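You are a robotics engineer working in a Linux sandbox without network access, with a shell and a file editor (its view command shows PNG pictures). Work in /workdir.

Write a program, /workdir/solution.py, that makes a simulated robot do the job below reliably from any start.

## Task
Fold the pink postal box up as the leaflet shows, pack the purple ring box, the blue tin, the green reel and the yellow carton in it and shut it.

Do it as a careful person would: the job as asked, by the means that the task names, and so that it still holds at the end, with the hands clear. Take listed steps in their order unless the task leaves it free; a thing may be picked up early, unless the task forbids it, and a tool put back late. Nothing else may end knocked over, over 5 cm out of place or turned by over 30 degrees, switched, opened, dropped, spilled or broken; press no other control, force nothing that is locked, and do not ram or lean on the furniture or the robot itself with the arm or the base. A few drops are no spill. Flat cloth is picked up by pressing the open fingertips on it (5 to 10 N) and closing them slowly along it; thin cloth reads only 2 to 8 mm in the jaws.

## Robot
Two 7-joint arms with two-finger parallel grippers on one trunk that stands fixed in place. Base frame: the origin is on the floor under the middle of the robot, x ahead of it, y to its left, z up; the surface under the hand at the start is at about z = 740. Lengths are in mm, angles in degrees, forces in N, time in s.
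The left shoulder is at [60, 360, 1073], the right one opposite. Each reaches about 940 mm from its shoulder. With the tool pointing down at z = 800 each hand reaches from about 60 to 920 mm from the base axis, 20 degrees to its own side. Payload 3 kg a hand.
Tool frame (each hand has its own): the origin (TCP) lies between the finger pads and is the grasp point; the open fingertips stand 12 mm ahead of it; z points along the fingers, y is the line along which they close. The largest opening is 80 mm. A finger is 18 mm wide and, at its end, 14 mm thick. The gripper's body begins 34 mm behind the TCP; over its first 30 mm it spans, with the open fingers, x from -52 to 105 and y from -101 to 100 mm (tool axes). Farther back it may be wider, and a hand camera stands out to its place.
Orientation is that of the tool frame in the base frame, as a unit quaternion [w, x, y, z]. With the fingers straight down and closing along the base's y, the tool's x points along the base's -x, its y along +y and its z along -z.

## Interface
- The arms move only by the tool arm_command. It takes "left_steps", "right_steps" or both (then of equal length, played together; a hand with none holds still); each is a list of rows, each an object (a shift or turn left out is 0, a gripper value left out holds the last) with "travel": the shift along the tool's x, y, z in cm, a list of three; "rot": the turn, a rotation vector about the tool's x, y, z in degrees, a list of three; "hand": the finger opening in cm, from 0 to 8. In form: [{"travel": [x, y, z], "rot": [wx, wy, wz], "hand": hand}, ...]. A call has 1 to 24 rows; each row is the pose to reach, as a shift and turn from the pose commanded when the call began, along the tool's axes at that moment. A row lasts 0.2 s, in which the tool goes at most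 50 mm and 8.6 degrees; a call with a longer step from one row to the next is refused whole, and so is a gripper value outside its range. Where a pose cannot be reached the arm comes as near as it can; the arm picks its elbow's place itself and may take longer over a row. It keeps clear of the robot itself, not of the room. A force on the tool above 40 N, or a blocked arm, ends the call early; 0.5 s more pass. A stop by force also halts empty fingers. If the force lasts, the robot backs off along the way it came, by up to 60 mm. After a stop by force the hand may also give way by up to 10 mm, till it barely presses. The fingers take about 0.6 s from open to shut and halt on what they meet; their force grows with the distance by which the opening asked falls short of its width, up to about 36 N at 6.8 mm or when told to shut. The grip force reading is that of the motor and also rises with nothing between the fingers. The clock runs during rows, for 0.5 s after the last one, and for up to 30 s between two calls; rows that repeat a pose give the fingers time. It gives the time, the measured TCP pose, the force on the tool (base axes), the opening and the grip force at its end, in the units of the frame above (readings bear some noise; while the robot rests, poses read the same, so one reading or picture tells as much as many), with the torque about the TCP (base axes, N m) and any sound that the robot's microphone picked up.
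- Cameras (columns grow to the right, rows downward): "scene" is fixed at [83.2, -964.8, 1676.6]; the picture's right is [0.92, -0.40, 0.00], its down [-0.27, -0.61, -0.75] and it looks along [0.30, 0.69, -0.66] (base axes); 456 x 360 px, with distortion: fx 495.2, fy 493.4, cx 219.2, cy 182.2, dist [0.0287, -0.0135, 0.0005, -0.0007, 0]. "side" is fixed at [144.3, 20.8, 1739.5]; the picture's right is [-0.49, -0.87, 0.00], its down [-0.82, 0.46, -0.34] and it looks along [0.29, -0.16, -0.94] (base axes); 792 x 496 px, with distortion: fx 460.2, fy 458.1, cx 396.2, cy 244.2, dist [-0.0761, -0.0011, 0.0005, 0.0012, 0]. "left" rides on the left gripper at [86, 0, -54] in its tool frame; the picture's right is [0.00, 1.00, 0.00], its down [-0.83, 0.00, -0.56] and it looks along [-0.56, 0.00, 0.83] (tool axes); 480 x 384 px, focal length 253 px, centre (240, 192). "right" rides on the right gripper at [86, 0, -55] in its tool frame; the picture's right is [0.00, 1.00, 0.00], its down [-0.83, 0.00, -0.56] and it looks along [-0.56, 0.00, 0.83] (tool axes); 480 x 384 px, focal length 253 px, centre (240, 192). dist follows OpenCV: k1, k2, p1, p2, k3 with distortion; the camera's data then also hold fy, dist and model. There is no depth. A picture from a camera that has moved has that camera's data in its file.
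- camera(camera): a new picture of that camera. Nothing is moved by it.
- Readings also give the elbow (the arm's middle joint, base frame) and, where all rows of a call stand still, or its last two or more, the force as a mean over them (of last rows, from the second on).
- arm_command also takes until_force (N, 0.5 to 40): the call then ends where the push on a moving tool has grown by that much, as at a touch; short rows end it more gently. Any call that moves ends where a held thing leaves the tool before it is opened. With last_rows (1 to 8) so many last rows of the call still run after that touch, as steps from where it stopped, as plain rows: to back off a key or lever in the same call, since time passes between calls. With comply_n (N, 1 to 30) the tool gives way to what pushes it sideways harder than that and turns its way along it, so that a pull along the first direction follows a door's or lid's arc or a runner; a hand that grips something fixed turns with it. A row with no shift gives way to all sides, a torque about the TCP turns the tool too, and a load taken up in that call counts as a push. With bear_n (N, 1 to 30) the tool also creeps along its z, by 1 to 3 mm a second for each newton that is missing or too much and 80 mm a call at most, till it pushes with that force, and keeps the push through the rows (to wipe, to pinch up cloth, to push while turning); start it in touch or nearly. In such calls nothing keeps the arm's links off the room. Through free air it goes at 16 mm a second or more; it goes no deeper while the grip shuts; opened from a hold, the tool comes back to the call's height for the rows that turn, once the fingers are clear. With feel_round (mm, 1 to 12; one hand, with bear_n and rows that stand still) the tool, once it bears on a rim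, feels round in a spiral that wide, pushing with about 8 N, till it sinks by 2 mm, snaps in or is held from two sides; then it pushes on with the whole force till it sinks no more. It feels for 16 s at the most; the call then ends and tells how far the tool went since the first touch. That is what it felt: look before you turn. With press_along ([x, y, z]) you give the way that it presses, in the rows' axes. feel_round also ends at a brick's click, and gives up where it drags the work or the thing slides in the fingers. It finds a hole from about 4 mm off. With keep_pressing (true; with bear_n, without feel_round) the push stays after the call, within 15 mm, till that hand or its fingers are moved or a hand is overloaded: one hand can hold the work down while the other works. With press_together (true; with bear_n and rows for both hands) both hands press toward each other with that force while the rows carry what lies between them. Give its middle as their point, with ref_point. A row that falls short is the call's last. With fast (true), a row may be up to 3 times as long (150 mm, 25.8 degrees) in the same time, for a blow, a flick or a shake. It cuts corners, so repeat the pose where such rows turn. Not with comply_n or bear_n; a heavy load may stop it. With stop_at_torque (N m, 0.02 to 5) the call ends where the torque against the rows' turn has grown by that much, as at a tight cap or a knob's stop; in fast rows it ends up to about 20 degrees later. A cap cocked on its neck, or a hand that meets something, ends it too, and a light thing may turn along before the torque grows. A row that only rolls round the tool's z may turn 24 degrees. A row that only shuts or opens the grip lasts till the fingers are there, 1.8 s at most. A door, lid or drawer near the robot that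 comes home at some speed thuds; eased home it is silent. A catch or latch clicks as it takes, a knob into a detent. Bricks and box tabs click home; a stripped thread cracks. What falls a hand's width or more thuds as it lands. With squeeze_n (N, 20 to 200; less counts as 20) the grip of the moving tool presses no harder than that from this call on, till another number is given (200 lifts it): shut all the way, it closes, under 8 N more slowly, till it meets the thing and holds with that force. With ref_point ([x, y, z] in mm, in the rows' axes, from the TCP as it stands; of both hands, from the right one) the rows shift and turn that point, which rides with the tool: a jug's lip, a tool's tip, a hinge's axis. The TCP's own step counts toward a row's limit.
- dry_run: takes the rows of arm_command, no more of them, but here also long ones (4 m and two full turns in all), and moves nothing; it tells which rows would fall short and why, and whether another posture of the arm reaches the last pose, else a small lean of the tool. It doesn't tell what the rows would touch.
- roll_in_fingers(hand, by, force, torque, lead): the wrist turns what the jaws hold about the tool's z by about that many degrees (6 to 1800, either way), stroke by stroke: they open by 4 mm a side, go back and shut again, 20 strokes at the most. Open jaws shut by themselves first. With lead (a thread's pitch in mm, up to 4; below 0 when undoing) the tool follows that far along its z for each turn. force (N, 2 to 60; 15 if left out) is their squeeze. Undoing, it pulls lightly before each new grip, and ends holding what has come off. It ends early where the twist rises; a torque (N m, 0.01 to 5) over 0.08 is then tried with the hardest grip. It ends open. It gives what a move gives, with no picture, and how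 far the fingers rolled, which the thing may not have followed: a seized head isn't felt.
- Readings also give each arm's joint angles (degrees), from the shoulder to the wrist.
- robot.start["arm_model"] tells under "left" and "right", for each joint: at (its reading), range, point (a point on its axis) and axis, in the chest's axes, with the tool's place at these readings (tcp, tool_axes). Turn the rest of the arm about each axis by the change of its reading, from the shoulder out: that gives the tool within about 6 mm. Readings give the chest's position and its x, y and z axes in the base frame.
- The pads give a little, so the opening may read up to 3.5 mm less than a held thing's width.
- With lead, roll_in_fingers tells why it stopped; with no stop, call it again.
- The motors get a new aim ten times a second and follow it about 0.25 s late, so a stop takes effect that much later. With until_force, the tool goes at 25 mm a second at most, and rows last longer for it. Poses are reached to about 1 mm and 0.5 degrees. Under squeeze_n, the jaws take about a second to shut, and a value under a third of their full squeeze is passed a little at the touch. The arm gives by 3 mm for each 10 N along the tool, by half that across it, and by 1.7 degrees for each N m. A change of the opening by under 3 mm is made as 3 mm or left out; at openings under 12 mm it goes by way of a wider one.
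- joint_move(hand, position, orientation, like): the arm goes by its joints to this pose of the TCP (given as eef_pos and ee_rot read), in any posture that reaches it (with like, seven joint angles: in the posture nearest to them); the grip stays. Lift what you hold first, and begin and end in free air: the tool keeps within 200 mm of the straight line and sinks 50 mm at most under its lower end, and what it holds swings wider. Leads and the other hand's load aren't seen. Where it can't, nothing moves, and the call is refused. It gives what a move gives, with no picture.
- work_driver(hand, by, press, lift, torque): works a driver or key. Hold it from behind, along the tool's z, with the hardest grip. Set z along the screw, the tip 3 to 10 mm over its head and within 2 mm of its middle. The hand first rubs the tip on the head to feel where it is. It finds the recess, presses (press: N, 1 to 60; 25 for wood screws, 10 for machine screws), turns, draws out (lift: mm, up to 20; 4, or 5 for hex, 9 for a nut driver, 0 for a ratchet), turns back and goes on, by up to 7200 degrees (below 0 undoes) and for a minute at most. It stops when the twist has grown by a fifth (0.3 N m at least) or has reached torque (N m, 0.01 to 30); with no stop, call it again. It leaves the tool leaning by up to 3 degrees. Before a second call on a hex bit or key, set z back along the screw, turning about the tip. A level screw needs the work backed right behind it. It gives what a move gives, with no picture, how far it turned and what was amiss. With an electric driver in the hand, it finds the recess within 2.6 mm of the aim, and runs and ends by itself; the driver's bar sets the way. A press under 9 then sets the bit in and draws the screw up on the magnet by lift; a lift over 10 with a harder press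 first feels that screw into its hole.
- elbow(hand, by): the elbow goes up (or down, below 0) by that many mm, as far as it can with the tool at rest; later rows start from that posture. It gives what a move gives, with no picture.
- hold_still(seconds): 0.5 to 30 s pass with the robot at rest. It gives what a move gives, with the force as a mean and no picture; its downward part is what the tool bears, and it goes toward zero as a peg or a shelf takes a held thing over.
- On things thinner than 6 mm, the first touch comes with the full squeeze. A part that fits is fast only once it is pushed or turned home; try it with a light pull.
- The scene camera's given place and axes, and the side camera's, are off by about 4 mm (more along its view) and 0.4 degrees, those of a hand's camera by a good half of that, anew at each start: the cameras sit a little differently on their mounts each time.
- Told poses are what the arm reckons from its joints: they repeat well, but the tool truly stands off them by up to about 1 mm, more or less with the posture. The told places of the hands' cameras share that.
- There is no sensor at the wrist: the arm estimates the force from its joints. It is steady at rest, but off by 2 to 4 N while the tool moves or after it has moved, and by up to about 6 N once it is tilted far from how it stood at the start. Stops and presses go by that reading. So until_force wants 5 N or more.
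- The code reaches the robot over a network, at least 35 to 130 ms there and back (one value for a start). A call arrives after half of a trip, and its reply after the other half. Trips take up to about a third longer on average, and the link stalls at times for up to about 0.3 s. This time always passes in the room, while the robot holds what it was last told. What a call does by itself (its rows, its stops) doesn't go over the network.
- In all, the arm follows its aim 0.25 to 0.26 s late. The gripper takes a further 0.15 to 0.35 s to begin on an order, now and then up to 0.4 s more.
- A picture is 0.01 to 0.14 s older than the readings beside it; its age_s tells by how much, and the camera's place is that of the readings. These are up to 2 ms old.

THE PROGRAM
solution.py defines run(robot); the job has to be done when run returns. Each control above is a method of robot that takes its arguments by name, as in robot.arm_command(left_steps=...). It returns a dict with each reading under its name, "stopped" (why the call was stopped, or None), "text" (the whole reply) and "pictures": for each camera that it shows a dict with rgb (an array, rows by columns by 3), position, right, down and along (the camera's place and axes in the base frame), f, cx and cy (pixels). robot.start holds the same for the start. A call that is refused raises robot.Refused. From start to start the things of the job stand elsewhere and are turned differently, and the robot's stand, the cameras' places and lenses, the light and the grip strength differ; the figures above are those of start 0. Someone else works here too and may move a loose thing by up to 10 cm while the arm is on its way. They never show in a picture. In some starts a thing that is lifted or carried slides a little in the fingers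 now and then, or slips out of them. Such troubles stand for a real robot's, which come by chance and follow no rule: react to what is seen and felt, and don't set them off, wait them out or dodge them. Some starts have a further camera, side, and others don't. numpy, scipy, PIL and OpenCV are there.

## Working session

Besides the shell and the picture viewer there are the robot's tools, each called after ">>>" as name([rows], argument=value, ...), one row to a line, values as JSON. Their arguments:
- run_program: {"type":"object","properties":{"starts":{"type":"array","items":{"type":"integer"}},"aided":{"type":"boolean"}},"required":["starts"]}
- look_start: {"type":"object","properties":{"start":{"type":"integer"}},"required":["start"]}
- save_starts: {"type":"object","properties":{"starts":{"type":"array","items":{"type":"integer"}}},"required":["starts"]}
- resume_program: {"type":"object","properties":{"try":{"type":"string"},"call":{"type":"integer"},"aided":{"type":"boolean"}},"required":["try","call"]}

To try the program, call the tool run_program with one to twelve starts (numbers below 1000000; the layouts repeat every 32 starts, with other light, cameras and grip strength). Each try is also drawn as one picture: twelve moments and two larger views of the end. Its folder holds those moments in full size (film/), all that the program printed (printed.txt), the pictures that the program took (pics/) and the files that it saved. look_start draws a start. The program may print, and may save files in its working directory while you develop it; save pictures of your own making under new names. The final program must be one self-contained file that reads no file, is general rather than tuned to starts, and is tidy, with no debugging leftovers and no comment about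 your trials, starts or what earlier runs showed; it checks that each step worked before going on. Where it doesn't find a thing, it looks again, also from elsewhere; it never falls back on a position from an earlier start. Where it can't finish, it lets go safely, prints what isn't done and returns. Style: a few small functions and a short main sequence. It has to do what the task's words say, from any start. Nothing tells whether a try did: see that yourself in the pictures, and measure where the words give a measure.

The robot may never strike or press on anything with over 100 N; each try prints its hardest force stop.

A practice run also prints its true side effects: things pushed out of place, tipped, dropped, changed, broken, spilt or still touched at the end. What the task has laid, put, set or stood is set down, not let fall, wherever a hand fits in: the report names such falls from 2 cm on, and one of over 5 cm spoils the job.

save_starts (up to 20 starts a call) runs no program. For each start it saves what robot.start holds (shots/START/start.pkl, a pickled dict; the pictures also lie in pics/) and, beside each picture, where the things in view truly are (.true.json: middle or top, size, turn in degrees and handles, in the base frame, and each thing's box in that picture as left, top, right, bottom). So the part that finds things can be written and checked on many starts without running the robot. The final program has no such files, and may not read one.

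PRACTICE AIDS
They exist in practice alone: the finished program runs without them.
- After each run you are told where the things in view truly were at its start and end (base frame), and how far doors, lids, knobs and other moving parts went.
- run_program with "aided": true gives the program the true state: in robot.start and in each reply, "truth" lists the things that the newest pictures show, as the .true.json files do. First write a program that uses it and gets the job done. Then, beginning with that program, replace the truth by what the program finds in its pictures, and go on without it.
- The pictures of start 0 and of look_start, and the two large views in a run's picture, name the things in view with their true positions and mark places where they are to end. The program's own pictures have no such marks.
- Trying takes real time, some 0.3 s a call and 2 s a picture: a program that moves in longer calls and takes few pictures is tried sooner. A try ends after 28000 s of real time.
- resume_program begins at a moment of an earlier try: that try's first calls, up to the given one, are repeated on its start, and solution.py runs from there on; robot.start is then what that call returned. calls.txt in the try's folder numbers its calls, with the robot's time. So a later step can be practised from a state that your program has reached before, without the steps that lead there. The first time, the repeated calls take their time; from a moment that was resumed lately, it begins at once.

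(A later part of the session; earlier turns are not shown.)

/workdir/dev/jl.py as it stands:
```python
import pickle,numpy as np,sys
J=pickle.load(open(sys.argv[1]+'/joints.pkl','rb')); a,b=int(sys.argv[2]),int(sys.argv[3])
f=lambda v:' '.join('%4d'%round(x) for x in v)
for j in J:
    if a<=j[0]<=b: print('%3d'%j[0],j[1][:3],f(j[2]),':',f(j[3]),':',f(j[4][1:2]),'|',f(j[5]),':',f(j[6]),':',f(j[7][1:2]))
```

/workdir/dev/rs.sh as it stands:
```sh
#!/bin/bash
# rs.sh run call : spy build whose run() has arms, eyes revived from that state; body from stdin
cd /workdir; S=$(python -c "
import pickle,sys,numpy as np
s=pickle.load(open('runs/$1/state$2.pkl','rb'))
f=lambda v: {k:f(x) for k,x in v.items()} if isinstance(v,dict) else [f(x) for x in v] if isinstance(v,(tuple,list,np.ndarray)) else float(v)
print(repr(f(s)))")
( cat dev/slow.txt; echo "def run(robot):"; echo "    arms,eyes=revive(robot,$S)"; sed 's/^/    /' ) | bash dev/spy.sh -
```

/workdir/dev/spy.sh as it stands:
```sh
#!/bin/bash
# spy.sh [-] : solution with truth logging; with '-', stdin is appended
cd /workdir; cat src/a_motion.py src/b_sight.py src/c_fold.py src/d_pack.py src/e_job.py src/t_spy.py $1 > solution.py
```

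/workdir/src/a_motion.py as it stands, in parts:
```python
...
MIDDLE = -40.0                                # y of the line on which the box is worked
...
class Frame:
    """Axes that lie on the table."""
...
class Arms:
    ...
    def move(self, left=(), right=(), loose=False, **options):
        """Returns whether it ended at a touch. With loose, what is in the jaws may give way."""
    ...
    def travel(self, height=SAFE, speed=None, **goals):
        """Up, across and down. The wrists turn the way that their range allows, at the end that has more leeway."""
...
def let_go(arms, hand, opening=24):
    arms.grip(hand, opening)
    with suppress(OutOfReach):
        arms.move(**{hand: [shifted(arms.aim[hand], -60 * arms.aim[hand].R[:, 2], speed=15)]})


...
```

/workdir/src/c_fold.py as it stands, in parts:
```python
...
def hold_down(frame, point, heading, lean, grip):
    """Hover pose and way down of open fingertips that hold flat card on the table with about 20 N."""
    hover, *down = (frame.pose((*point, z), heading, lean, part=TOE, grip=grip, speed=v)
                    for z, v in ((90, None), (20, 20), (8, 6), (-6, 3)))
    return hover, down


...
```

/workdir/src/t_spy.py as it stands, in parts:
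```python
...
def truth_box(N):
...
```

>>> run_program(starts=[20,22,28,29,30,31,13], aided=true)

```text
start 20: the program ran to its end; ended at 1000 s after 401 calls; force stops 0; side effects: none; picture: runs/105_start20/film.png
truly, at the start (base frame, mm): pink postal box middle [607.0, -99.0, 741.0], turned -95.0 degrees; purple ring box middle [691.0, 208.0, 755.0], turned 66.0 degrees; pink postal box inside top [608.0, -100.0, 743.0], turned -95.0 degrees; blue tin middle [736.0, 125.0, 751.0], turned -72.0 degrees; green reel middle [616.0, -460.0, 750.0], turned 57.0 degrees; yellow carton middle [706.0, -287.0, 751.0], turned -171.0 degrees; pink postal box right front ear middle [506.0, -209.0, 741.0], turned to -0.0 degrees (shut 90.0, open 0.0); pink postal box right side middle [596.0, -217.0, 741.0], turned to 0.0 degrees (shut 90.0, open 0.0); pink postal box front wall middle [519.0, -92.0, 741.0], turned to -0.0 degrees (shut 90.0, open 0.0); pink postal box right back ear middle [684.0, -224.0, 741.0], turned to 0.0 degrees (shut 90.0, open 0.0); pink postal box wall top middle [494.0, -90.0, 741.0], turned to -0.0 degrees (shut 90.0, open 0.0); pink postal box inner wall middle [469.0, -88.0, 741.0], turned to 0.0 degrees (shut 90.0, open 0.0); pink postal box left side middle [617.0, 18.0, 741.0], turned to 0.0 degrees (shut 90.0, open 0.0); pink postal box left back ear middle [704.0, 11.0, 741.0], turned to 0.0 degrees (shut 90.0, open 0.0); pink postal box left front ear middle [527.0, 26.0, 741.0], turned to -0.0 degrees (shut 90.0, open 0.0); pink postal box back wall middle [694.0, -107.0, 741.0], turned to -0.0 degrees (shut 90.0, open 0.0)
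truly, at the end (base frame, mm): pink postal box middle [513.0, -44.0, 741.0], turned 0.0 degrees; purple ring box middle [478.0, -11.0, 758.0], turned -179.0 degrees; pink postal box inside top [513.0, -42.0, 743.0], turned 0.0 degrees; blue tin middle [551.0, -15.0, 754.0], turned 42.0 degrees; green reel middle [477.0, -61.0, 753.0], turned 133.0 degrees; yellow carton middle [550.0, -61.0, 754.0], turned 0.0 degrees; pink postal box wall top middle [513.0, -108.0, 785.0], turned to 89.0 degrees (shut 90.0, open 0.0); pink postal box left front ear middle [443.0, -107.0, 763.0], turned to 89.5 degrees (shut 90.0, open 0.0); pink postal box lid flap middle [513.0, -99.0, 768.0], turned to 86.9 degrees (shut 90.0, open 0.0); pink postal box front wall middle [513.0, -111.0, 763.0], turned to 89.3 degrees (shut 90.0, open 0.0); pink postal box left back ear middle [441.0, 20.0, 763.0], turned to 89.3 degrees (shut 90.0, open 0.0); pink postal box inner wall middle [513.0, -104.0, 764.0], turned to 90.1 degrees (shut 90.0, open 0.0); pink postal box back wall middle [513.0, 24.0, 763.0], turned to 87.0 degrees (shut 90.0, open 0.0); pink postal box lid middle [513.0, -37.0, 785.0], turned to 92.4 degrees (shut 90.0, open 0.0); pink postal box right front ear middle [583.0, -108.0, 763.0], turned to 89.5 degrees (shut 90.0, open 0.0); pink postal box left lid wing middle [422.0, -39.0, 769.0], turned to 91.9 degrees (shut 90.0, open 0.0)
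truly, parts that move: pink postal box right front ear turns from 90 (shut) to 0 (open) degrees: -0 at the start, -0 to 151.4 on the way, 89.5 at the end; pink postal box right side turns from 90 (shut) to 0 (open) degrees: 0 at the start, 0 to 132.2 on the way, 89 at the end; pink postal box front wall turns from 90 (shut) to 0 (open) degrees: -0 at the start, -0 to 91.3 on the way, 89.3 at the end; pink postal box right back ear turns from 90 (shut) to 0 (open) degrees: 0 at the start, 0 to 153.7 on the way, 89.3 at the end; pink postal box wall top turns from 90 (shut) to 0 (open) degrees: -0 at the start, -0 to 97.6 on the way, 89 at the end; pink postal box inner wall turns from 90 (shut) to 0 (open) degrees: 0 at the start, 0 to 108.7 on the way, 90.1 at the end; pink postal box left side turns from 90 (shut) to 0 (open) degrees: 0 at the start, 0 to 132.7 on the way, 89.5 at the end; pink postal box left back ear turns from 90 (shut) to 0 (open) degrees: 0 at the start, 0 to 150.7 on the way, 89.3 at the end
 #22 tin off [ 3.9 -0.2]
 #322 ring box off [2.7 1.8]
The box is folded, packed and shut.
[1, 4, 4, 3, 1, 2, 2, 4, 5, 2]

start 22: the program ran to its end; ended at 1051 s after 407 calls; force stops 0; side effects: none; picture: runs/105_start22/film.png
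truly, at the start (base frame, mm): pink postal box middle [580.0, -26.0, 741.0], turned -88.0 degrees; purple ring box middle [626.0, 265.0, 755.0], turned -69.0 degrees; pink postal box inside top [581.0, -26.0, 743.0], turned -88.0 degrees; blue tin middle [763.0, 136.0, 751.0], turned -147.0 degrees; green reel middle [684.0, -227.0, 750.0], turned -128.0 degrees; yellow carton middle [505.0, -239.0, 751.0], turned 91.0 degrees; pink postal box right front ear middle [494.0, -147.0, 741.0], turned to -0.0 degrees (shut 90.0, open 0.0); pink postal box right side middle [584.0, -144.0, 741.0], turned to 0.0 degrees (shut 90.0, open 0.0); pink postal box left back ear middle [662.0, 96.0, 741.0], turned to 0.0 degrees (shut 90.0, open 0.0); pink postal box left side middle [575.0, 92.0, 741.0], turned to 0.0 degrees (shut 90.0, open 0.0); pink postal box left lid wing middle [749.0, 89.0, 741.0], turned to 0.0 degrees (shut 90.0, open 0.0); pink postal box right back ear middle [672.0, -140.0, 741.0], turned to 0.0 degrees (shut 90.0, open 0.0); pink postal box left front ear middle [485.0, 88.0, 741.0], turned to -0.0 degrees (shut 90.0, open 0.0); pink postal box front wall middle [491.0, -29.0, 741.0], turned to -0.0 degrees (shut 90.0, open 0.0); pink postal box wall top middle [467.0, -30.0, 741.0], turned to -0.0 degrees (shut 90.0, open 0.0); pink postal box inner wall middle [442.0, -31.0, 741.0], turned to 0.0 degrees (shut 90.0, open 0.0)
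truly, at the end (base frame, mm): pink postal box middle [512.0, -39.0, 741.0], turned 0.0 degrees; purple ring box middle [477.0, -10.0, 758.0], turned 0.0 degrees; pink postal box inside top [512.0, -38.0, 743.0], turned 0.0 degrees; blue tin middle [551.0, -14.0, 754.0], turned -47.0 degrees; green reel middle [481.0, -60.0, 753.0], turned -76.0 degrees; yellow carton middle [548.0, -57.0, 754.0], turned 179.0 degrees; pink postal box wall top middle [511.0, -103.0, 785.0], turned to 89.0 degrees (shut 90.0, open 0.0); pink postal box left front ear middle [442.0, -102.0, 763.0], turned to 89.5 degrees (shut 90.0, open 0.0); pink postal box left back ear middle [440.0, 24.0, 763.0], turned to 89.3 degrees (shut 90.0, open 0.0); pink postal box back wall middle [512.0, 28.0, 763.0], turned to 87.2 degrees (shut 90.0, open 0.0); pink postal box front wall middle [511.0, -106.0, 763.0], turned to 89.3 degrees (shut 90.0, open 0.0); pink postal box inner wall middle [511.0, -99.0, 764.0], turned to 90.1 degrees (shut 90.0, open 0.0); pink postal box lid flap middle [511.0, -95.0, 764.0], turned to 85.3 degrees (shut 90.0, open 0.0); pink postal box lid middle [512.0, -32.0, 783.0], turned to 94.2 degrees (shut 90.0, open 0.0); pink postal box left lid wing middle [421.0, -34.0, 767.0], turned to 93.6 degrees (shut 90.0, open 0.0); pink postal box right front ear middle [581.0, -103.0, 763.0], turned to 89.5 degrees (shut 90.0, open 0.0)
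truly, parts that move: pink postal box right front ear turns from 90 (shut) to 0 (open) degrees: -0 at the start, -0 to 151.6 on the way, 89.5 at the end; pink postal box right side turns from 90 (shut) to 0 (open) degrees: 0 at the start, 0 to 132.7 on the way, 89.4 at the end; pink postal box left back ear turns from 90 (shut) to 0 (open) degrees: 0 at the start, 0 to 154.4 on the way, 89.3 at the end; pink postal box left side turns from 90 (shut) to 0 (open) degrees: 0 at the start, 0 to 132.3 on the way, 89.6 at the end; pink postal box left lid wing turns from 90 (shut) to 0 (open) degrees: 0 at the start, 0 to 167.1 on the way, 93.6 at the end; pink postal box right back ear turns from 90 (shut) to 0 (open) degrees: 0 at the start, 0 to 152 on the way, 89.3 at the end; pink postal box left front ear turns from 90 (shut) to 0 (open) degrees: -0 at the start, -0 to 153.6 on the way, 89.5 at the end; pink postal box front wall turns from 90 (shut) to 0 (open) degrees: -0 at the start, -0 to 91.6 on the way, 89.3 at the end
 #32 reel unseen
 #295 ring box off [3.6 1.7]
 #311 tin off [ 4.1 -1.9]
 #319 stopped in row 10 (right hand): the held thing left the tool
Drawing back: stopped in row 10 (right hand): the held thing left the tool; the commanded pose is now the measured one
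 #352 stopped in row 11 (right hand): the held thing left the tool
Drawing back: stopped in row 11 (right hand): the held thing left the tool; the commanded pose is now the measured one
 #360 carton unseen
The box is folded, packed and shut.
[1, 3, 4, 3, 1, 1, 2, 4, 7, 2]

start 28: the program ran to its end; ended at 999 s after 377 calls; force stops 0; side effects: none; picture: runs/105_start28/film.png
truly, at the start (base frame, mm): pink postal box middle [513.0, 78.0, 741.0], turned -89.0 degrees; purple ring box middle [757.0, 338.0, 755.0], turned -99.0 degrees; pink postal box inside top [514.0, 78.0, 743.0], turned -89.0 degrees; blue tin middle [436.0, 341.0, 751.0], turned -50.0 degrees; green reel middle [679.0, -207.0, 750.0], turned -158.0 degrees; yellow carton middle [491.0, -124.0, 751.0], turned -118.0 degrees; pink postal box left side middle [512.0, 196.0, 741.0], turned to 0.0 degrees (shut 90.0, open 0.0); pink postal box left back ear middle [599.0, 197.0, 741.0], turned to 0.0 degrees (shut 90.0, open 0.0); pink postal box left front ear middle [421.0, 195.0, 741.0], turned to -0.0 degrees (shut 90.0, open 0.0); pink postal box left lid wing middle [686.0, 188.0, 741.0], turned to 0.0 degrees (shut 90.0, open 0.0); pink postal box back wall middle [601.0, 79.0, 741.0], turned to -0.0 degrees (shut 90.0, open 0.0); pink postal box front wall middle [424.0, 77.0, 741.0], turned to -0.0 degrees (shut 90.0, open 0.0); pink postal box right back ear middle [601.0, -39.0, 741.0], turned to 0.0 degrees (shut 90.0, open 0.0); pink postal box wall top middle [400.0, 77.0, 741.0], turned to -0.0 degrees (shut 90.0, open 0.0); pink postal box right side middle [514.0, -40.0, 741.0], turned to 0.0 degrees (shut 90.0, open 0.0); pink postal box lid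 middle [684.0, 80.0, 741.0], turned to -0.0 degrees (shut 90.0, open 0.0)
truly, at the end (base frame, mm): pink postal box middle [499.0, -39.0, 741.0], turned 1.0 degrees; purple ring box middle [463.0, -9.0, 758.0], turned 1.0 degrees; pink postal box inside top [499.0, -37.0, 743.0], turned 1.0 degrees; blue tin middle [537.0, -15.0, 754.0], turned 49.0 degrees; green reel middle [462.0, -59.0, 753.0], turned -94.0 degrees; yellow carton middle [534.0, -61.0, 754.0], turned 0.0 degrees; pink postal box wall top middle [500.0, -102.0, 785.0], turned to 89.8 degrees (shut 90.0, open 0.0); pink postal box left front ear middle [430.0, -103.0, 763.0], turned to 89.5 degrees (shut 90.0, open 0.0); pink postal box left back ear middle [426.0, 24.0, 763.0], turned to 89.3 degrees (shut 90.0, open 0.0); pink postal box back wall middle [498.0, 29.0, 763.0], turned to 87.2 degrees (shut 90.0, open 0.0); pink postal box front wall middle [500.0, -106.0, 763.0], turned to 89.3 degrees (shut 90.0, open 0.0); pink postal box inner wall middle [500.0, -98.0, 763.0], turned to 89.2 degrees (shut 90.0, open 0.0); pink postal box lid flap middle [500.0, -94.0, 764.0], turned to 85.2 degrees (shut 90.0, open 0.0); pink postal box lid middle [499.0, -32.0, 783.0], turned to 94.3 degrees (shut 90.0, open 0.0); pink postal box left lid wing middle [407.0, -35.0, 767.0], turned to 91.2 degrees (shut 90.0, open 0.0); pink postal box right front ear middle [570.0, -101.0, 763.0], turned to 89.5 degrees (shut 90.0, open 0.0)
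truly, parts that move: pink postal box left side turns from 90 (shut) to 0 (open) degrees: 0 at the start, 0 to 132.8 on the way, 89.7 at the end; pink postal box left back ear turns from 90 (shut) to 0 (open) degrees: 0 at the start, 0 to 150.6 on the way, 89.3 at the end; pink postal box left front ear turns from 90 (shut) to 0 (open) degrees: -0 at the start, -0 to 152.9 on the way, 89.5 at the end; pink postal box left lid wing turns from 90 (shut) to 0 (open) degrees: 0 at the start, 0 to 163 on the way, 91.2 at the end; pink postal box back wall turns from 90 (shut) to 0 (open) degrees: -0 at the start, -0.2 to 90.6 on the way, 87.2 at the end; pink postal box front wall turns from 90 (shut) to 0 (open) degrees: -0 at the start, -0 to 91.5 on the way, 89.3 at the end; pink postal box right back ear turns from 90 (shut) to 0 (open) degrees: 0 at the start, 0 to 154.9 on the way, 89.3 at the end; pink postal box wall top turns from 90 (shut) to 0 (open) degrees: -0 at the start, -0 to 97.7 on the way, 89.8 at the end
Drawing back: the thing is not in the fingers
 #278 ring box unseen
 #314 tin off [ 3.4 -1. ]
The box is folded, packed and shut.
[1, 4, 4, 3, 1, 1, 2, 4, 6, 2]

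start 29: the program ran to its end; ended at 954 s after 385 calls; force stops 0; side effects: none; picture: runs/105_start29/film.png
truly, at the start (base frame, mm): pink postal box middle [593.0, -1.0, 741.0], turned -103.0 degrees; purple ring box middle [597.0, 196.0, 755.0], turned 174.0 degrees; pink postal box inside top [595.0, -2.0, 743.0], turned -103.0 degrees; blue tin middle [742.0, 238.0, 751.0], turned 77.0 degrees; green reel middle [536.0, -200.0, 750.0], turned 108.0 degrees; yellow carton middle [724.0, -290.0, 751.0], turned -62.0 degrees; pink postal box left front ear middle [532.0, 134.0, 741.0], turned to -0.0 degrees (shut 90.0, open 0.0); pink postal box left side middle [620.0, 114.0, 741.0], turned to 0.0 degrees (shut 90.0, open 0.0); pink postal box inner wall middle [459.0, 29.0, 741.0], turned to 0.0 degrees (shut 90.0, open 0.0); pink postal box wall top middle [483.0, 24.0, 741.0], turned to -0.0 degrees (shut 90.0, open 0.0); pink postal box front wall middle [507.0, 18.0, 741.0], turned to -0.0 degrees (shut 90.0, open 0.0); pink postal box right side middle [567.0, -117.0, 741.0], turned to 0.0 degrees (shut 90.0, open 0.0); pink postal box right front ear middle [479.0, -96.0, 741.0], turned to -0.0 degrees (shut 90.0, open 0.0); pink postal box right back ear middle [652.0, -136.0, 741.0], turned to 0.0 degrees (shut 90.0, open 0.0); pink postal box left back ear middle [705.0, 94.0, 741.0], turned to 0.0 degrees (shut 90.0, open 0.0); pink postal box right lid wing middle [739.0, -145.0, 741.0], turned to 0.0 degrees (shut 90.0, open 0.0)
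truly, at the end (base frame, mm): pink postal box middle [513.0, -40.0, 741.0], turned 0.0 degrees; purple ring box middle [477.0, -6.0, 758.0], turned -90.0 degrees; pink postal box inside top [513.0, -38.0, 743.0], turned 0.0 degrees; blue tin middle [550.0, -4.0, 754.0], turned -162.0 degrees; green reel middle [477.0, -59.0, 753.0], turned -170.0 degrees; yellow carton middle [549.0, -56.0, 754.0], turned 0.0 degrees; pink postal box wall top middle [513.0, -103.0, 785.0], turned to 86.7 degrees (shut 90.0, open 0.0); pink postal box left front ear middle [443.0, -103.0, 763.0], turned to 89.5 degrees (shut 90.0, open 0.0); pink postal box left back ear middle [440.0, 24.0, 763.0], turned to 89.3 degrees (shut 90.0, open 0.0); pink postal box front wall middle [513.0, -107.0, 763.0], turned to 89.3 degrees (shut 90.0, open 0.0); pink postal box back wall middle [513.0, 28.0, 763.0], turned to 87.1 degrees (shut 90.0, open 0.0); pink postal box inner wall middle [513.0, -99.0, 764.0], turned to 92.4 degrees (shut 90.0, open 0.0); pink postal box lid flap middle [513.0, -95.0, 764.0], turned to 85.3 degrees (shut 90.0, open 0.0); pink postal box lid middle [513.0, -33.0, 783.0], turned to 94.3 degrees (shut 90.0, open 0.0); pink postal box left lid wing middle [421.0, -35.0, 767.0], turned to 91.1 degrees (shut 90.0, open 0.0); pink postal box right front ear middle [582.0, -103.0, 763.0], turned to 89.5 degrees (shut 90.0, open 0.0)
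truly, parts that move: pink postal box left front ear turns from 90 (shut) to 0 (open) degrees: -0 at the start, -0 to 151.8 on the way, 89.5 at the end; pink postal box left side turns from 90 (shut) to 0 (open) degrees: 0 at the start, 0 to 132.1 on the way, 89.7 at the end; pink postal box inner wall turns from 90 (shut) to 0 (open) degrees: 0 at the start, 0 to 108.6 on the way, 92.4 at the end; pink postal box wall top turns from 90 (shut) to 0 (open) degrees: -0 at the start, -0 to 97.5 on the way, 86.7 at the end; pink postal box front wall turns from 90 (shut) to 0 (open) degrees: -0 at the start, -0 to 91.6 on the way, 89.3 at the end; pink postal box right side turns from 90 (shut) to 0 (open) degrees: 0 at the start, 0 to 133.2 on the way, 89.4 at the end; pink postal box right front ear turns from 90 (shut) to 0 (open) degrees: -0 at the start, -0 to 154.1 on the way, 89.5 at the end; pink postal box right back ear turns from 90 (shut) to 0 (open) degrees: 0 at the start, 0 to 153.3 on the way, 89.3 at the end
 #3 reel unseen
 #61 stopped in row 8 (right hand): the held thing left the tool
Drawing back: stopped in row 8 (right hand): the held thing left the tool; the commanded pose is now the measured one
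#143 577 -33 -91 ls64/73 lfe89 lbe89 rs75
 #306 ring box off [2.8 2.7]
The box is folded, packed and shut.
[1, 3, 4, 3, 1, 1, 2, 4, 5, 2]

start 30: the program ran to its end; ended at 937 s after 366 calls; force stops 0; side effects: none; picture: runs/105_start30/film.png
truly, at the start (base frame, mm): pink postal box middle [605.0, 4.0, 741.0], turned -66.0 degrees; purple ring box middle [470.0, 244.0, 755.0], turned -16.0 degrees; pink postal box inside top [606.0, 5.0, 743.0], turned -66.0 degrees; blue tin middle [698.0, 271.0, 751.0], turned -146.0 degrees; green reel middle [566.0, -213.0, 750.0], turned 3.0 degrees; yellow carton middle [553.0, -348.0, 751.0], turned 128.0 degrees; pink postal box left side middle [556.0, 112.0, 741.0], turned to 0.0 degrees (shut 90.0, open 0.0); pink postal box left back ear middle [636.0, 147.0, 741.0], turned to 0.0 degrees (shut 90.0, open 0.0); pink postal box right front ear middle [571.0, -141.0, 741.0], turned to -0.0 degrees (shut 90.0, open 0.0); pink postal box left front ear middle [474.0, 74.0, 741.0], turned to -0.0 degrees (shut 90.0, open 0.0); pink postal box left lid wing middle [719.0, 174.0, 741.0], turned to 0.0 degrees (shut 90.0, open 0.0); pink postal box right side middle [653.0, -104.0, 741.0], turned to 0.0 degrees (shut 90.0, open 0.0); pink postal box back wall middle [685.0, 40.0, 741.0], turned to -0.0 degrees (shut 90.0, open 0.0); pink postal box inner wall middle [479.0, -53.0, 741.0], turned to 0.0 degrees (shut 90.0, open 0.0); pink postal box wall top middle [502.0, -43.0, 741.0], turned to -0.0 degrees (shut 90.0, open 0.0); pink postal box front wall middle [524.0, -32.0, 741.0], turned to -0.0 degrees (shut 90.0, open 0.0)
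truly, at the end (base frame, mm): pink postal box middle [513.0, -40.0, 741.0], turned 0.0 degrees; purple ring box middle [477.0, -7.0, 758.0], turned 90.0 degrees; pink postal box inside top [513.0, -38.0, 743.0], turned 0.0 degrees; blue tin middle [549.0, 1.0, 754.0], turned -39.0 degrees; yellow carton middle [550.0, -57.0, 754.0], turned 180.0 degrees; pink postal box wall top middle [512.0, -104.0, 785.0], turned to 89.6 degrees (shut 90.0, open 0.0); pink postal box left front ear middle [443.0, -103.0, 763.0], turned to 89.5 degrees (shut 90.0, open 0.0); pink postal box left back ear middle [441.0, 24.0, 763.0], turned to 89.3 degrees (shut 90.0, open 0.0); pink postal box front wall middle [512.0, -107.0, 763.0], turned to 89.3 degrees (shut 90.0, open 0.0); pink postal box back wall middle [513.0, 28.0, 763.0], turned to 87.2 degrees (shut 90.0, open 0.0); pink postal box inner wall middle [512.0, -100.0, 763.0], turned to 89.5 degrees (shut 90.0, open 0.0); pink postal box lid flap middle [512.0, -95.0, 763.0], turned to 84.9 degrees (shut 90.0, open 0.0); pink postal box lid middle [513.0, -33.0, 783.0], turned to 94.6 degrees (shut 90.0, open 0.0); pink postal box left lid wing middle [422.0, -35.0, 766.0], turned to 94.1 degrees (shut 90.0, open 0.0); pink postal box right front ear middle [582.0, -104.0, 763.0], turned to 89.5 degrees (shut 90.0, open 0.0); pink postal box right back ear middle [585.0, 23.0, 763.0], turned to 89.3 degrees (shut 90.0, open 0.0)
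truly, parts that move: pink postal box left side turns from 90 (shut) to 0 (open) degrees: 0 at the start, 0 to 132.8 on the way, 89.8 at the end; pink postal box left back ear turns from 90 (shut) to 0 (open) degrees: 0 at the start, 0 to 153.7 on the way, 89.3 at the end; pink postal box right front ear turns from 90 (shut) to 0 (open) degrees: -0 at the start, -0 to 154.3 on the way, 89.5 at the end; pink postal box left front ear turns from 90 (shut) to 0 (open) degrees: -0 at the start, -0 to 154 on the way, 89.5 at the end; pink postal box left lid wing turns from 90 (shut) to 0 (open) degrees: 0 at the start, 0 to 168.9 on the way, 94.1 at the end; pink postal box right side turns from 90 (shut) to 0 (open) degrees: 0 at the start, 0 to 131.8 on the way, 89.5 at the end; pink postal box back wall turns from 90 (shut) to 0 (open) degrees: -0 at the start, -0.3 to 90.6 on the way, 87.2 at the end; pink postal box inner wall turns from 90 (shut) to 0 (open) degrees: 0 at the start, 0 to 108.7 on the way, 89.5 at the end
 #9 ring box off [2.2 2.1]
 #303 tin off [ 3.7 -1.1]
#366 515 -40 0 ERR 2.1 0.0 0.3 q0.84 back87 lid96 flap85
The box is folded, packed and shut.
[1, 4, 4, 3, 1, 1, 2, 4, 5, 2]

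start 31: the program ran to its end; ended at 1043 s after 418 calls; force stops 1, the hardest at 40 N; side effects: none; picture: runs/105_start31/film.png
truly, at the start (base frame, mm): pink postal box middle [610.0, 4.0, 741.0], turned -66.0 degrees; purple ring box middle [631.0, 290.0, 755.0], turned -140.0 degrees; pink postal box inside top [611.0, 5.0, 743.0], turned -66.0 degrees; blue tin middle [516.0, 243.0, 751.0], turned 153.0 degrees; green reel middle [659.0, -208.0, 750.0], turned 102.0 degrees; yellow carton middle [646.0, -296.0, 751.0], turned -158.0 degrees; pink postal box left back ear middle [641.0, 148.0, 741.0], turned to 0.0 degrees (shut 90.0, open 0.0); pink postal box left lid wing middle [724.0, 174.0, 741.0], turned to 0.0 degrees (shut 90.0, open 0.0); pink postal box left side middle [561.0, 112.0, 741.0], turned to 0.0 degrees (shut 90.0, open 0.0); pink postal box right front ear middle [575.0, -140.0, 741.0], turned to -0.0 degrees (shut 90.0, open 0.0); pink postal box right side middle [658.0, -103.0, 741.0], turned to 0.0 degrees (shut 90.0, open 0.0); pink postal box left front ear middle [479.0, 75.0, 741.0], turned to -0.0 degrees (shut 90.0, open 0.0); pink postal box back wall middle [690.0, 41.0, 741.0], turned to -0.0 degrees (shut 90.0, open 0.0); pink postal box front wall middle [529.0, -32.0, 741.0], turned to -0.0 degrees (shut 90.0, open 0.0); pink postal box wall top middle [506.0, -42.0, 741.0], turned to -0.0 degrees (shut 90.0, open 0.0); pink postal box inner wall middle [484.0, -52.0, 741.0], turned to 0.0 degrees (shut 90.0, open 0.0)
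truly, at the end (base frame, mm): pink postal box middle [515.0, -37.0, 741.0], turned 1.0 degrees; pink postal box inside top [515.0, -36.0, 743.0], turned 1.0 degrees; blue tin middle [551.0, -8.0, 754.0], turned -94.0 degrees; green reel middle [479.0, -54.0, 753.0], turned 145.0 degrees; pink postal box wall top middle [515.0, -101.0, 785.0], turned to 89.4 degrees (shut 90.0, open 0.0); pink postal box left front ear middle [446.0, -102.0, 763.0], turned to 89.5 degrees (shut 90.0, open 0.0); pink postal box left back ear middle [442.0, 25.0, 763.0], turned to 89.3 degrees (shut 90.0, open 0.0); pink postal box back wall middle [514.0, 30.0, 763.0], turned to 87.2 degrees (shut 90.0, open 0.0); pink postal box front wall middle [515.0, -104.0, 763.0], turned to 89.3 degrees (shut 90.0, open 0.0); pink postal box inner wall middle [515.0, -97.0, 763.0], turned to 89.7 degrees (shut 90.0, open 0.0); pink postal box lid flap middle [515.0, -93.0, 763.0], turned to 84.6 degrees (shut 90.0, open 0.0); pink postal box lid middle [515.0, -30.0, 782.0], turned to 94.9 degrees (shut 90.0, open 0.0); pink postal box left lid wing middle [424.0, -33.0, 766.0], turned to 92.8 degrees (shut 90.0, open 0.0); pink postal box right back ear middle [586.0, 27.0, 763.0], turned to 89.4 degrees (shut 90.0, open 0.0); pink postal box right front ear middle [585.0, -100.0, 763.0], turned to 89.5 degrees (shut 90.0, open 0.0); pink postal box left side middle [418.0, -38.0, 763.0], turned to 89.8 degrees (shut 90.0, open 0.0)
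truly, parts that move: pink postal box left back ear turns from 90 (shut) to 0 (open) degrees: 0 at the start, 0 to 152.5 on the way, 89.3 at the end; pink postal box left lid wing turns from 90 (shut) to 0 (open) degrees: 0 at the start, 0 to 166.2 on the way, 92.8 at the end; pink postal box left side turns from 90 (shut) to 0 (open) degrees: 0 at the start, 0 to 132.9 on the way, 89.8 at the end; pink postal box right front ear turns from 90 (shut) to 0 (open) degrees: -0 at the start, -0 to 153.1 on the way, 89.5 at the end; pink postal box right side turns from 90 (shut) to 0 (open) degrees: 0 at the start, 0 to 132.1 on the way, 89.5 at the end; pink postal box left front ear turns from 90 (shut) to 0 (open) degrees: -0 at the start, -0 to 154.5 on the way, 89.5 at the end; pink postal box back wall turns from 90 (shut) to 0 (open) degrees: -0 at the start, -0.3 to 90.6 on the way, 87.2 at the end; pink postal box front wall turns from 90 (shut) to 0 (open) degrees: -0 at the start, -0 to 91.5 on the way, 89.3 at the end
 #32 reel unseen
 #35 reel unseen
 #39 reel unseen
 #202 stopped in row 1 (right hand): the force on the tool passed its limit at 40 N 
Drawing back: stopped in row 1 (right hand): the force on the tool passed its limit at 40 N (the readings are from after the stop); the commanded pose is now the measured one
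 #355 tin off [ 2.6 -1.6]
The box is folded, packed and shut.
[1, 4, 4, 3, 1, 1, 4, 4, 5, 2]

start 13: the program ran to its end; ended at 1018 s after 390 calls; force stops 0; side effects: none; picture: runs/105_start13/film.png
truly, at the start (base frame, mm): pink postal box middle [707.0, -173.0, 741.0], turned 49.0 degrees; purple ring box middle [695.0, 125.0, 755.0], turned 155.0 degrees; pink postal box inside top [705.0, -172.0, 743.0], turned 49.0 degrees; blue tin middle [719.0, 204.0, 751.0], turned 45.0 degrees; green reel middle [628.0, -411.0, 750.0], turned 49.0 degrees; yellow carton middle [539.0, -349.0, 751.0], turned 173.0 degrees; pink postal box lid flap middle [517.0, -10.0, 741.0], turned to 0.0 degrees (shut 90.0, open 0.0); pink postal box left back ear middle [563.0, -205.0, 741.0], turned to 0.0 degrees (shut 90.0, open 0.0); pink postal box right lid wing middle [645.0, 22.0, 741.0], turned to 0.0 degrees (shut 90.0, open 0.0); pink postal box left lid wing middle [504.0, -141.0, 741.0], turned to 0.0 degrees (shut 90.0, open 0.0); pink postal box lid middle [577.0, -61.0, 741.0], turned to -0.0 degrees (shut 90.0, open 0.0); pink postal box left side middle [629.0, -263.0, 741.0], turned to 0.0 degrees (shut 90.0, open 0.0); pink postal box right back ear middle [717.0, -27.0, 741.0], turned to 0.0 degrees (shut 90.0, open 0.0); pink postal box back wall middle [640.0, -115.0, 741.0], turned to -0.0 degrees (shut 90.0, open 0.0); pink postal box left front ear middle [698.0, -321.0, 741.0], turned to -0.0 degrees (shut 90.0, open 0.0); pink postal box right side middle [784.0, -84.0, 741.0], turned to 0.0 degrees (shut 90.0, open 0.0)
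truly, at the end (base frame, mm): pink postal box middle [574.0, -41.0, 741.0], turned 0.0 degrees; purple ring box middle [539.0, -10.0, 758.0], turned -180.0 degrees; pink postal box inside top [574.0, -40.0, 743.0], turned 0.0 degrees; blue tin middle [613.0, -14.0, 754.0], turned 167.0 degrees; green reel middle [536.0, -61.0, 753.0], turned 135.0 degrees; yellow carton middle [609.0, -59.0, 754.0], turned 180.0 degrees; pink postal box wall top middle [573.0, -105.0, 785.0], turned to 89.2 degrees (shut 90.0, open 0.0); pink postal box left front ear middle [504.0, -104.0, 763.0], turned to 89.5 degrees (shut 90.0, open 0.0); pink postal box left back ear middle [502.0, 22.0, 763.0], turned to 89.3 degrees (shut 90.0, open 0.0); pink postal box front wall middle [573.0, -108.0, 763.0], turned to 89.3 degrees (shut 90.0, open 0.0); pink postal box lid flap middle [574.0, -97.0, 766.0], turned to 86.0 degrees (shut 90.0, open 0.0); pink postal box back wall middle [574.0, 26.0, 763.0], turned to 87.1 degrees (shut 90.0, open 0.0); pink postal box inner wall middle [573.0, -101.0, 764.0], turned to 89.8 degrees (shut 90.0, open 0.0); pink postal box lid middle [574.0, -34.0, 784.0], turned to 93.5 degrees (shut 90.0, open 0.0); pink postal box left lid wing middle [483.0, -36.0, 768.0], turned to 93.5 degrees (shut 90.0, open 0.0); pink postal box right front ear middle [643.0, -105.0, 763.0], turned to 89.5 degrees (shut 90.0, open 0.0)
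truly, parts that move: pink postal box lid flap turns from 90 (shut) to 0 (open) degrees: 0 at the start, 0 to 123.7 on the way, 86 at the end; pink postal box left back ear turns from 90 (shut) to 0 (open) degrees: 0 at the start, 0 to 152.4 on the way, 89.3 at the end; pink postal box right lid wing turns from 90 (shut) to 0 (open) degrees: 0 at the start, 0 to 167.2 on the way, 93.5 at the end; pink postal box left lid wing turns from 90 (shut) to 0 (open) degrees: 0 at the start, 0 to 167.2 on the way, 93.5 at the end; pink postal box lid turns from 90 (shut) to 0 (open) degrees: -0 at the start, -0.2 to 93.5 on the way, 93.5 at the end; pink postal box left side turns from 90 (shut) to 0 (open) degrees: 0 at the start, 0 to 134.1 on the way, 89.8 at the end; pink postal box right back ear turns from 90 (shut) to 0 (open) degrees: 0 at the start, 0 to 151.7 on the way, 89.3 at the end; pink postal box back wall turns from 90 (shut) to 0 (open) degrees: -0 at the start, -0 to 90.6 on the way, 87.1 at the end
 #3 tin unseen
#223 519 -39 -91 ERR -0.9 -1.6 0.1 flap23
#267 520 -38 -91 ERR -0.9 -1.8 0.1 lw95
 #327 tin off [ 4.3 -2.5]
The box is folded, packed and shut.
[1, 6, 4, 3, 1, 1, 2, 4, 5, 2]
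```

```bash
cd /workdir
grep -n "fold_back\|fold_front\|fold_flap" runs/105_start31/log.txt runs/105_start20/log.txt; sed -n 192,206p runs/105_start31/calls.txt | cut -c1-250; python dev/jl.py runs/105_start31 194 204
```

```text
runs/105_start31/log.txt:13:#191 574 -39 -88 front91 top85/90 inner95/90 ls89 rs88 fold_front
runs/105_start31/log.txt:14:#211 520 -40 -89 base30 fold_back
runs/105_start31/log.txt:15:#222 519 -40 -89 base1 back29 fold_flap
runs/105_start31/log.txt:16:#240 505 -41 -90 base42 back0 fold_flap
runs/105_start31/log.txt:17:#249 504 -39 -90 flap21 fold_flap
runs/105_start31/log.txt:18:#262 505 -40 -90 flap65 fold_flap
runs/105_start20/log.txt:13:#185 574 -40 -89 front91 top86 inner95/90 ls90 rs88 fold_front
runs/105_start20/log.txt:14:#203 519 -40 -90 back28 fold_back
runs/105_start20/log.txt:15:#221 507 -41 -89 base38 back0 fold_back
runs/105_start20/log.txt:16:#230 505 -38 -90 flap22 fold_flap
runs/105_start20/log.txt:17:#243 505 -38 -90 flap64 fold_flap
192 487.6 s arm_command
193 494.6 s arm_command
194 496.2 s arm_command
195 497.7 s arm_command
196 499.9 s arm_command
197 503.1 s arm_command
198 506.6 s hold_still
199 508.4 s arm_command
200 514.8 s arm_command
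201 517.5 s arm_command
202 519.1 s arm_command
203 520.4 s arm_command
204 521.8 s arm_command
205 523.2 s arm_command
206 524.5 s arm_command
194 arm  549   57  769 :   37   35   -7  120 -108   16  -41 :  220 |  480 -350 1002 :   -3  -17    4  148    2   49  -30 : -353
195 arm  549   57  770 :   37   35   -7  120 -108   16  -41 :  220 |  480 -350 1002 :   -3  -17    4  148    2   49  -30 : -353
196 arm  482   57  770 :   39   29   -4  130 -115   20  -32 :  222 |  480 -350 1002 :   -3  -17    4  148    2   49  -30 : -353
197 arm  598   57  836 :    7   71   33   50   -6  111 -148 :  278 |  480 -350 1002 :   -3  -17    4  148    2   49  -30 : -353
198 hol  597   57  836 :    7   71   33   50   -6  111 -148 :  278 |  480 -350 1002 :   -3  -17    4  148    2   49  -30 : -353
199 arm  525   58  824 :   -1   32   33  121  -20   40 -135 :  320 |  480 -350 1002 :   -3  -17    4  148    2   49  -30 : -353
200 arm  525   57  823 :   -1   32   33  120  -20   40 -135 :  320 |  702  -99  844 :   14   40    7   98   18   39  -85 : -288
201 arm  526   57  822 :   -1   32   33  120  -20   40 -135 :  319 |  702  -99  757 :   14   50    7   94   20   32  -88 : -279
202 arm  526   57  822 :   -1   32   33  120  -20   40 -134 :  319 |  703  -99  757 :   14   50    7   94   20   33  -88 : -279
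203 arm  526   57  822 :   -1   32   33  120  -20   40 -134 :  319 |  703  -99  757 :   14   50    7   94   20   33  -88 : -279
204 arm  534   57  881 :   -4   26   37  120  -15   47 -138 :  325 |  703  -99  757 :   14   50    7   94   20   33  -88 : -279
```

View /workdir/runs/105_start31/film.png

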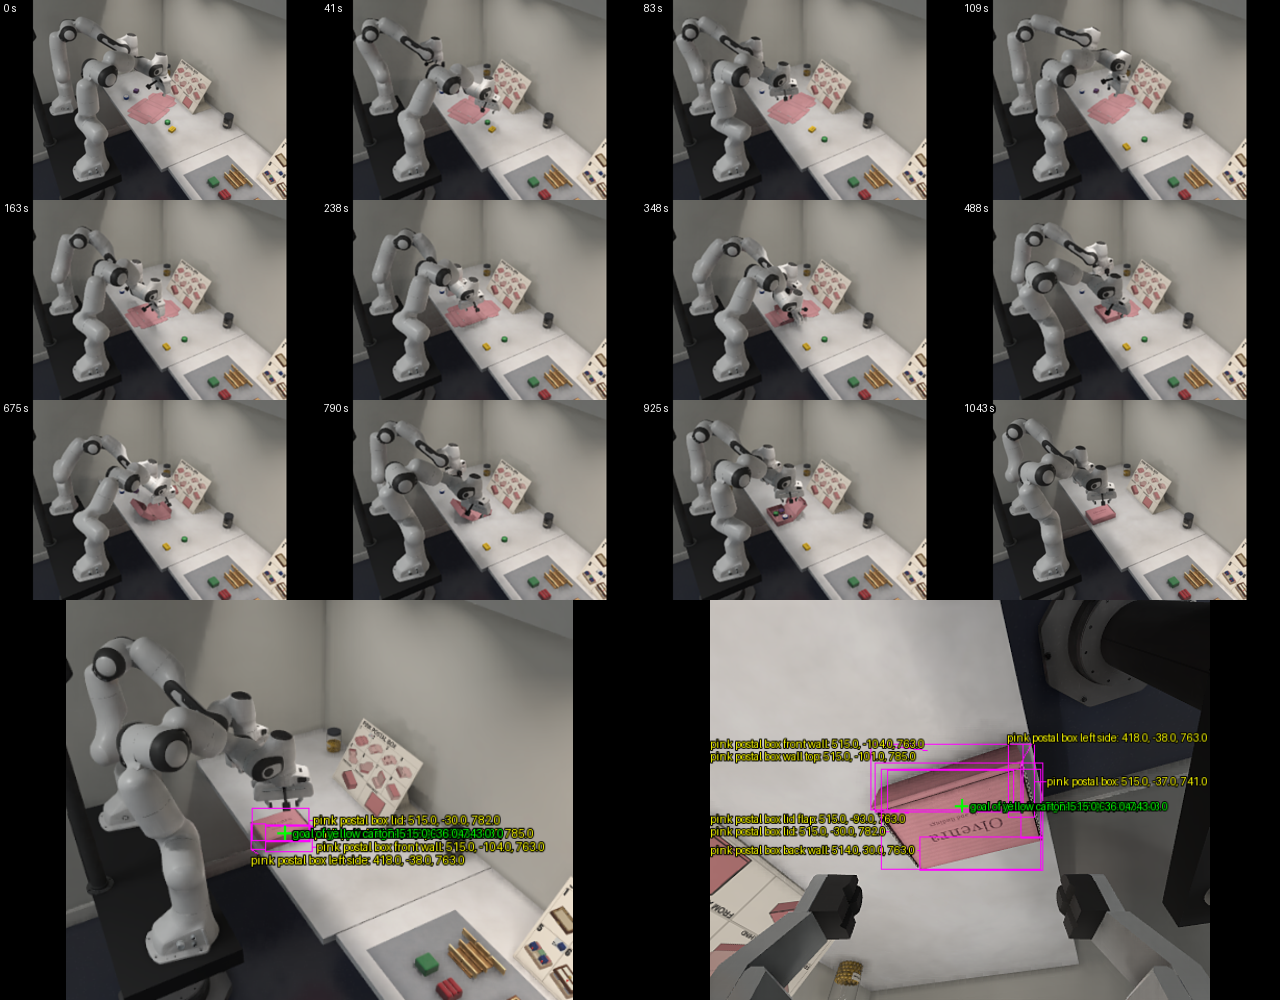

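```bash
cd /workdir && bash dev/rs.sh 105_start31 191 <<'E'
frame=Frame(np.interp(eyes.edge, (300, 380, 460), (420, 500, 516)), MIDDLE, -90)
print(eyes.edge, frame.origin)
def show(tag):
    r=arms.reply; arms.robot.camera(camera='right'); arms.robot.camera(camera='left'); t=truth_box(T)
    print(tag, r['right_eef_pos'], r['right_force'], r['left_force'], {k:round(t[k]) for k in ('x','y','base','back','lid') if k in t})
show('start')
hover, down = hold_down(frame, (65, 198), 0, 17, 20)
arms.travel(right=hover); show('hover')
for d in down:
    arms.move(right=[d]); show('down')
try:
    let_go(arms,'left'); show('let go')
except Trouble as t: print(t); show('stop')
E
```

```text
(no output)
```

>>> resume_program(try="105_start31", call=199, aided=true)

```text
start 31: the program ran to its end; ended at 524 s after 18 calls; force stops 0; side effects: postal lid is still touched; picture: runs/106_start31/film.png
truly, at the start (base frame, mm): pink postal box middle [610.0, 4.0, 741.0], turned -66.0 degrees; purple ring box middle [631.0, 290.0, 755.0], turned -140.0 degrees; pink postal box inside top [611.0, 5.0, 743.0], turned -66.0 degrees; blue tin middle [516.0, 243.0, 751.0], turned 153.0 degrees; green reel middle [659.0, -208.0, 750.0], turned 102.0 degrees; yellow carton middle [646.0, -296.0, 751.0], turned -158.0 degrees; pink postal box left back ear middle [641.0, 148.0, 741.0], turned to 0.0 degrees (shut 90.0, open 0.0); pink postal box left lid wing middle [724.0, 174.0, 741.0], turned to 0.0 degrees (shut 90.0, open 0.0); pink postal box left side middle [561.0, 112.0, 741.0], turned to 0.0 degrees (shut 90.0, open 0.0); pink postal box right front ear middle [575.0, -140.0, 741.0], turned to -0.0 degrees (shut 90.0, open 0.0); pink postal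 box right side middle [658.0, -103.0, 741.0], turned to 0.0 degrees (shut 90.0, open 0.0); pink postal box left front ear middle [479.0, 75.0, 741.0], turned to -0.0 degrees (shut 90.0, open 0.0); pink postal box back wall middle [690.0, 41.0, 741.0], turned to -0.0 degrees (shut 90.0, open 0.0); pink postal box front wall middle [529.0, -32.0, 741.0], turned to -0.0 degrees (shut 90.0, open 0.0); pink postal box wall top middle [506.0, -42.0, 741.0], turned to -0.0 degrees (shut 90.0, open 0.0); pink postal box inner wall middle [484.0, -52.0, 741.0], turned to 0.0 degrees (shut 90.0, open 0.0)
truly, at the end (base frame, mm): pink postal box middle [528.0, -39.0, 774.0], turned -90.0 degrees; purple ring box middle [631.0, 290.0, 755.0], turned -140.0 degrees; pink postal box inside top [530.0, -39.0, 775.0], turned -90.0 degrees; blue tin middle [520.0, 345.0, 751.0], turned 169.0 degrees; green reel middle [669.0, -425.0, 750.0], turned 68.0 degrees; yellow carton middle [521.0, -428.0, 751.0], turned -90.0 degrees; pink postal box right lid wing middle [694.0, -146.0, 742.0], turned to 1.3 degrees (shut 90.0, open 0.0); pink postal box lid middle [691.0, -38.0, 741.0], turned to 0.0 degrees (shut 90.0, open 0.0); pink postal box left front ear middle [483.0, 31.0, 824.0], turned to 89.5 degrees (shut 90.0, open 0.0); pink postal box left side middle [539.0, 58.0, 793.0], turned to 89.0 degrees (shut 90.0, open 0.0); pink postal box lid flap middle [769.0, -38.0, 742.0], turned to 1.3 degrees (shut 90.0, open 0.0); pink postal box right back ear middle [595.0, -111.0, 762.0], turned to 87.8 degrees (shut 90.0, open 0.0); pink postal box wall top middle [494.0, -39.0, 843.0], turned to 89.5 degrees (shut 90.0, open 0.0); pink postal box back wall middle [608.0, -39.0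, 741.0], turned to 29.3 degrees (shut 90.0, open 0.0); pink postal box inner wall middle [487.0, -39.0, 823.0], turned to 89.5 degrees (shut 90.0, open 0.0); pink postal box front wall middle [480.0, -39.0, 826.0], turned to 89.3 degrees (shut 90.0, open 0.0)
truly, parts that move: pink postal box left back ear turns from 90 (shut) to 0 (open) degrees: 0 at the start, 0 to 152.5 on the way, 87.6 at the end; pink postal box left lid wing turns from 90 (shut) to 0 (open) degrees: 0 at the start, 0 to 0.9 on the way, 0.9 at the end; pink postal box left side turns from 90 (shut) to 0 (open) degrees: 0 at the start, 0 to 132.9 on the way, 89 at the end; pink postal box right front ear turns from 90 (shut) to 0 (open) degrees: -0 at the start, -0 to 153.1 on the way, 89.5 at the end; pink postal box right side turns from 90 (shut) to 0 (open) degrees: 0 at the start, 0 to 132.1 on the way, 89.2 at the end; pink postal box left front ear turns from 90 (shut) to 0 (open) degrees: -0 at the start, -0 to 154.5 on the way, 89.5 at the end; pink postal box back wall turns from 90 (shut) to 0 (open) degrees: -0 at the start, -0.3 to 78.1 on the way, 29.3 at the end; pink postal box front wall turns from 90 (shut) to 0 (open) degrees: -0 at the start, -0 to 91.5 on the way, 89.3 at the end
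400.0 [504. -40. 740.]
start [480.0, -349.7, 1002.0] [0.2, -1.4, -0.1] [1.8, 0.0, 0.2] {'x': 520, 'y': -40, 'base': 33, 'back': 2}
hover [702.7, -100.2, 843.5] [-1.7, -2.2, 0.4] [0.6, -1.3, 0.1] {'x': 520, 'y': -40, 'base': 33, 'back': 2, 'lid': 0}
down [702.4, -101.0, 773.5] [-0.1, -2.5, 0.0] [0.8, -1.3, -0.3] {'x': 520, 'y': -40, 'base': 33, 'back': 2, 'lid': 0}
down [702.3, -100.9, 761.7] [0.4, -0.6, 1.1] [0.8, -1.9, -0.7] {'x': 520, 'y': -40, 'base': 33, 'back': 2, 'lid': 0}
down [702.1, -100.3, 757.3] [-8.6, -2.1, 22.1] [3.6, -1.4, -2.8] {'x': 520, 'y': -40, 'base': 33, 'back': 2, 'lid': 6}
let go [702.9, -100.5, 756.9] [-8.1, -1.9, 21.2] [-0.6, -0.6, -0.5] {'x': 520, 'y': -39, 'base': 29, 'back': 0, 'lid': 0}
```

```bash
cd /workdir
bash dev/rs.sh 093_start28 163 < dev/gather.txt
```

```text
(no output)
```

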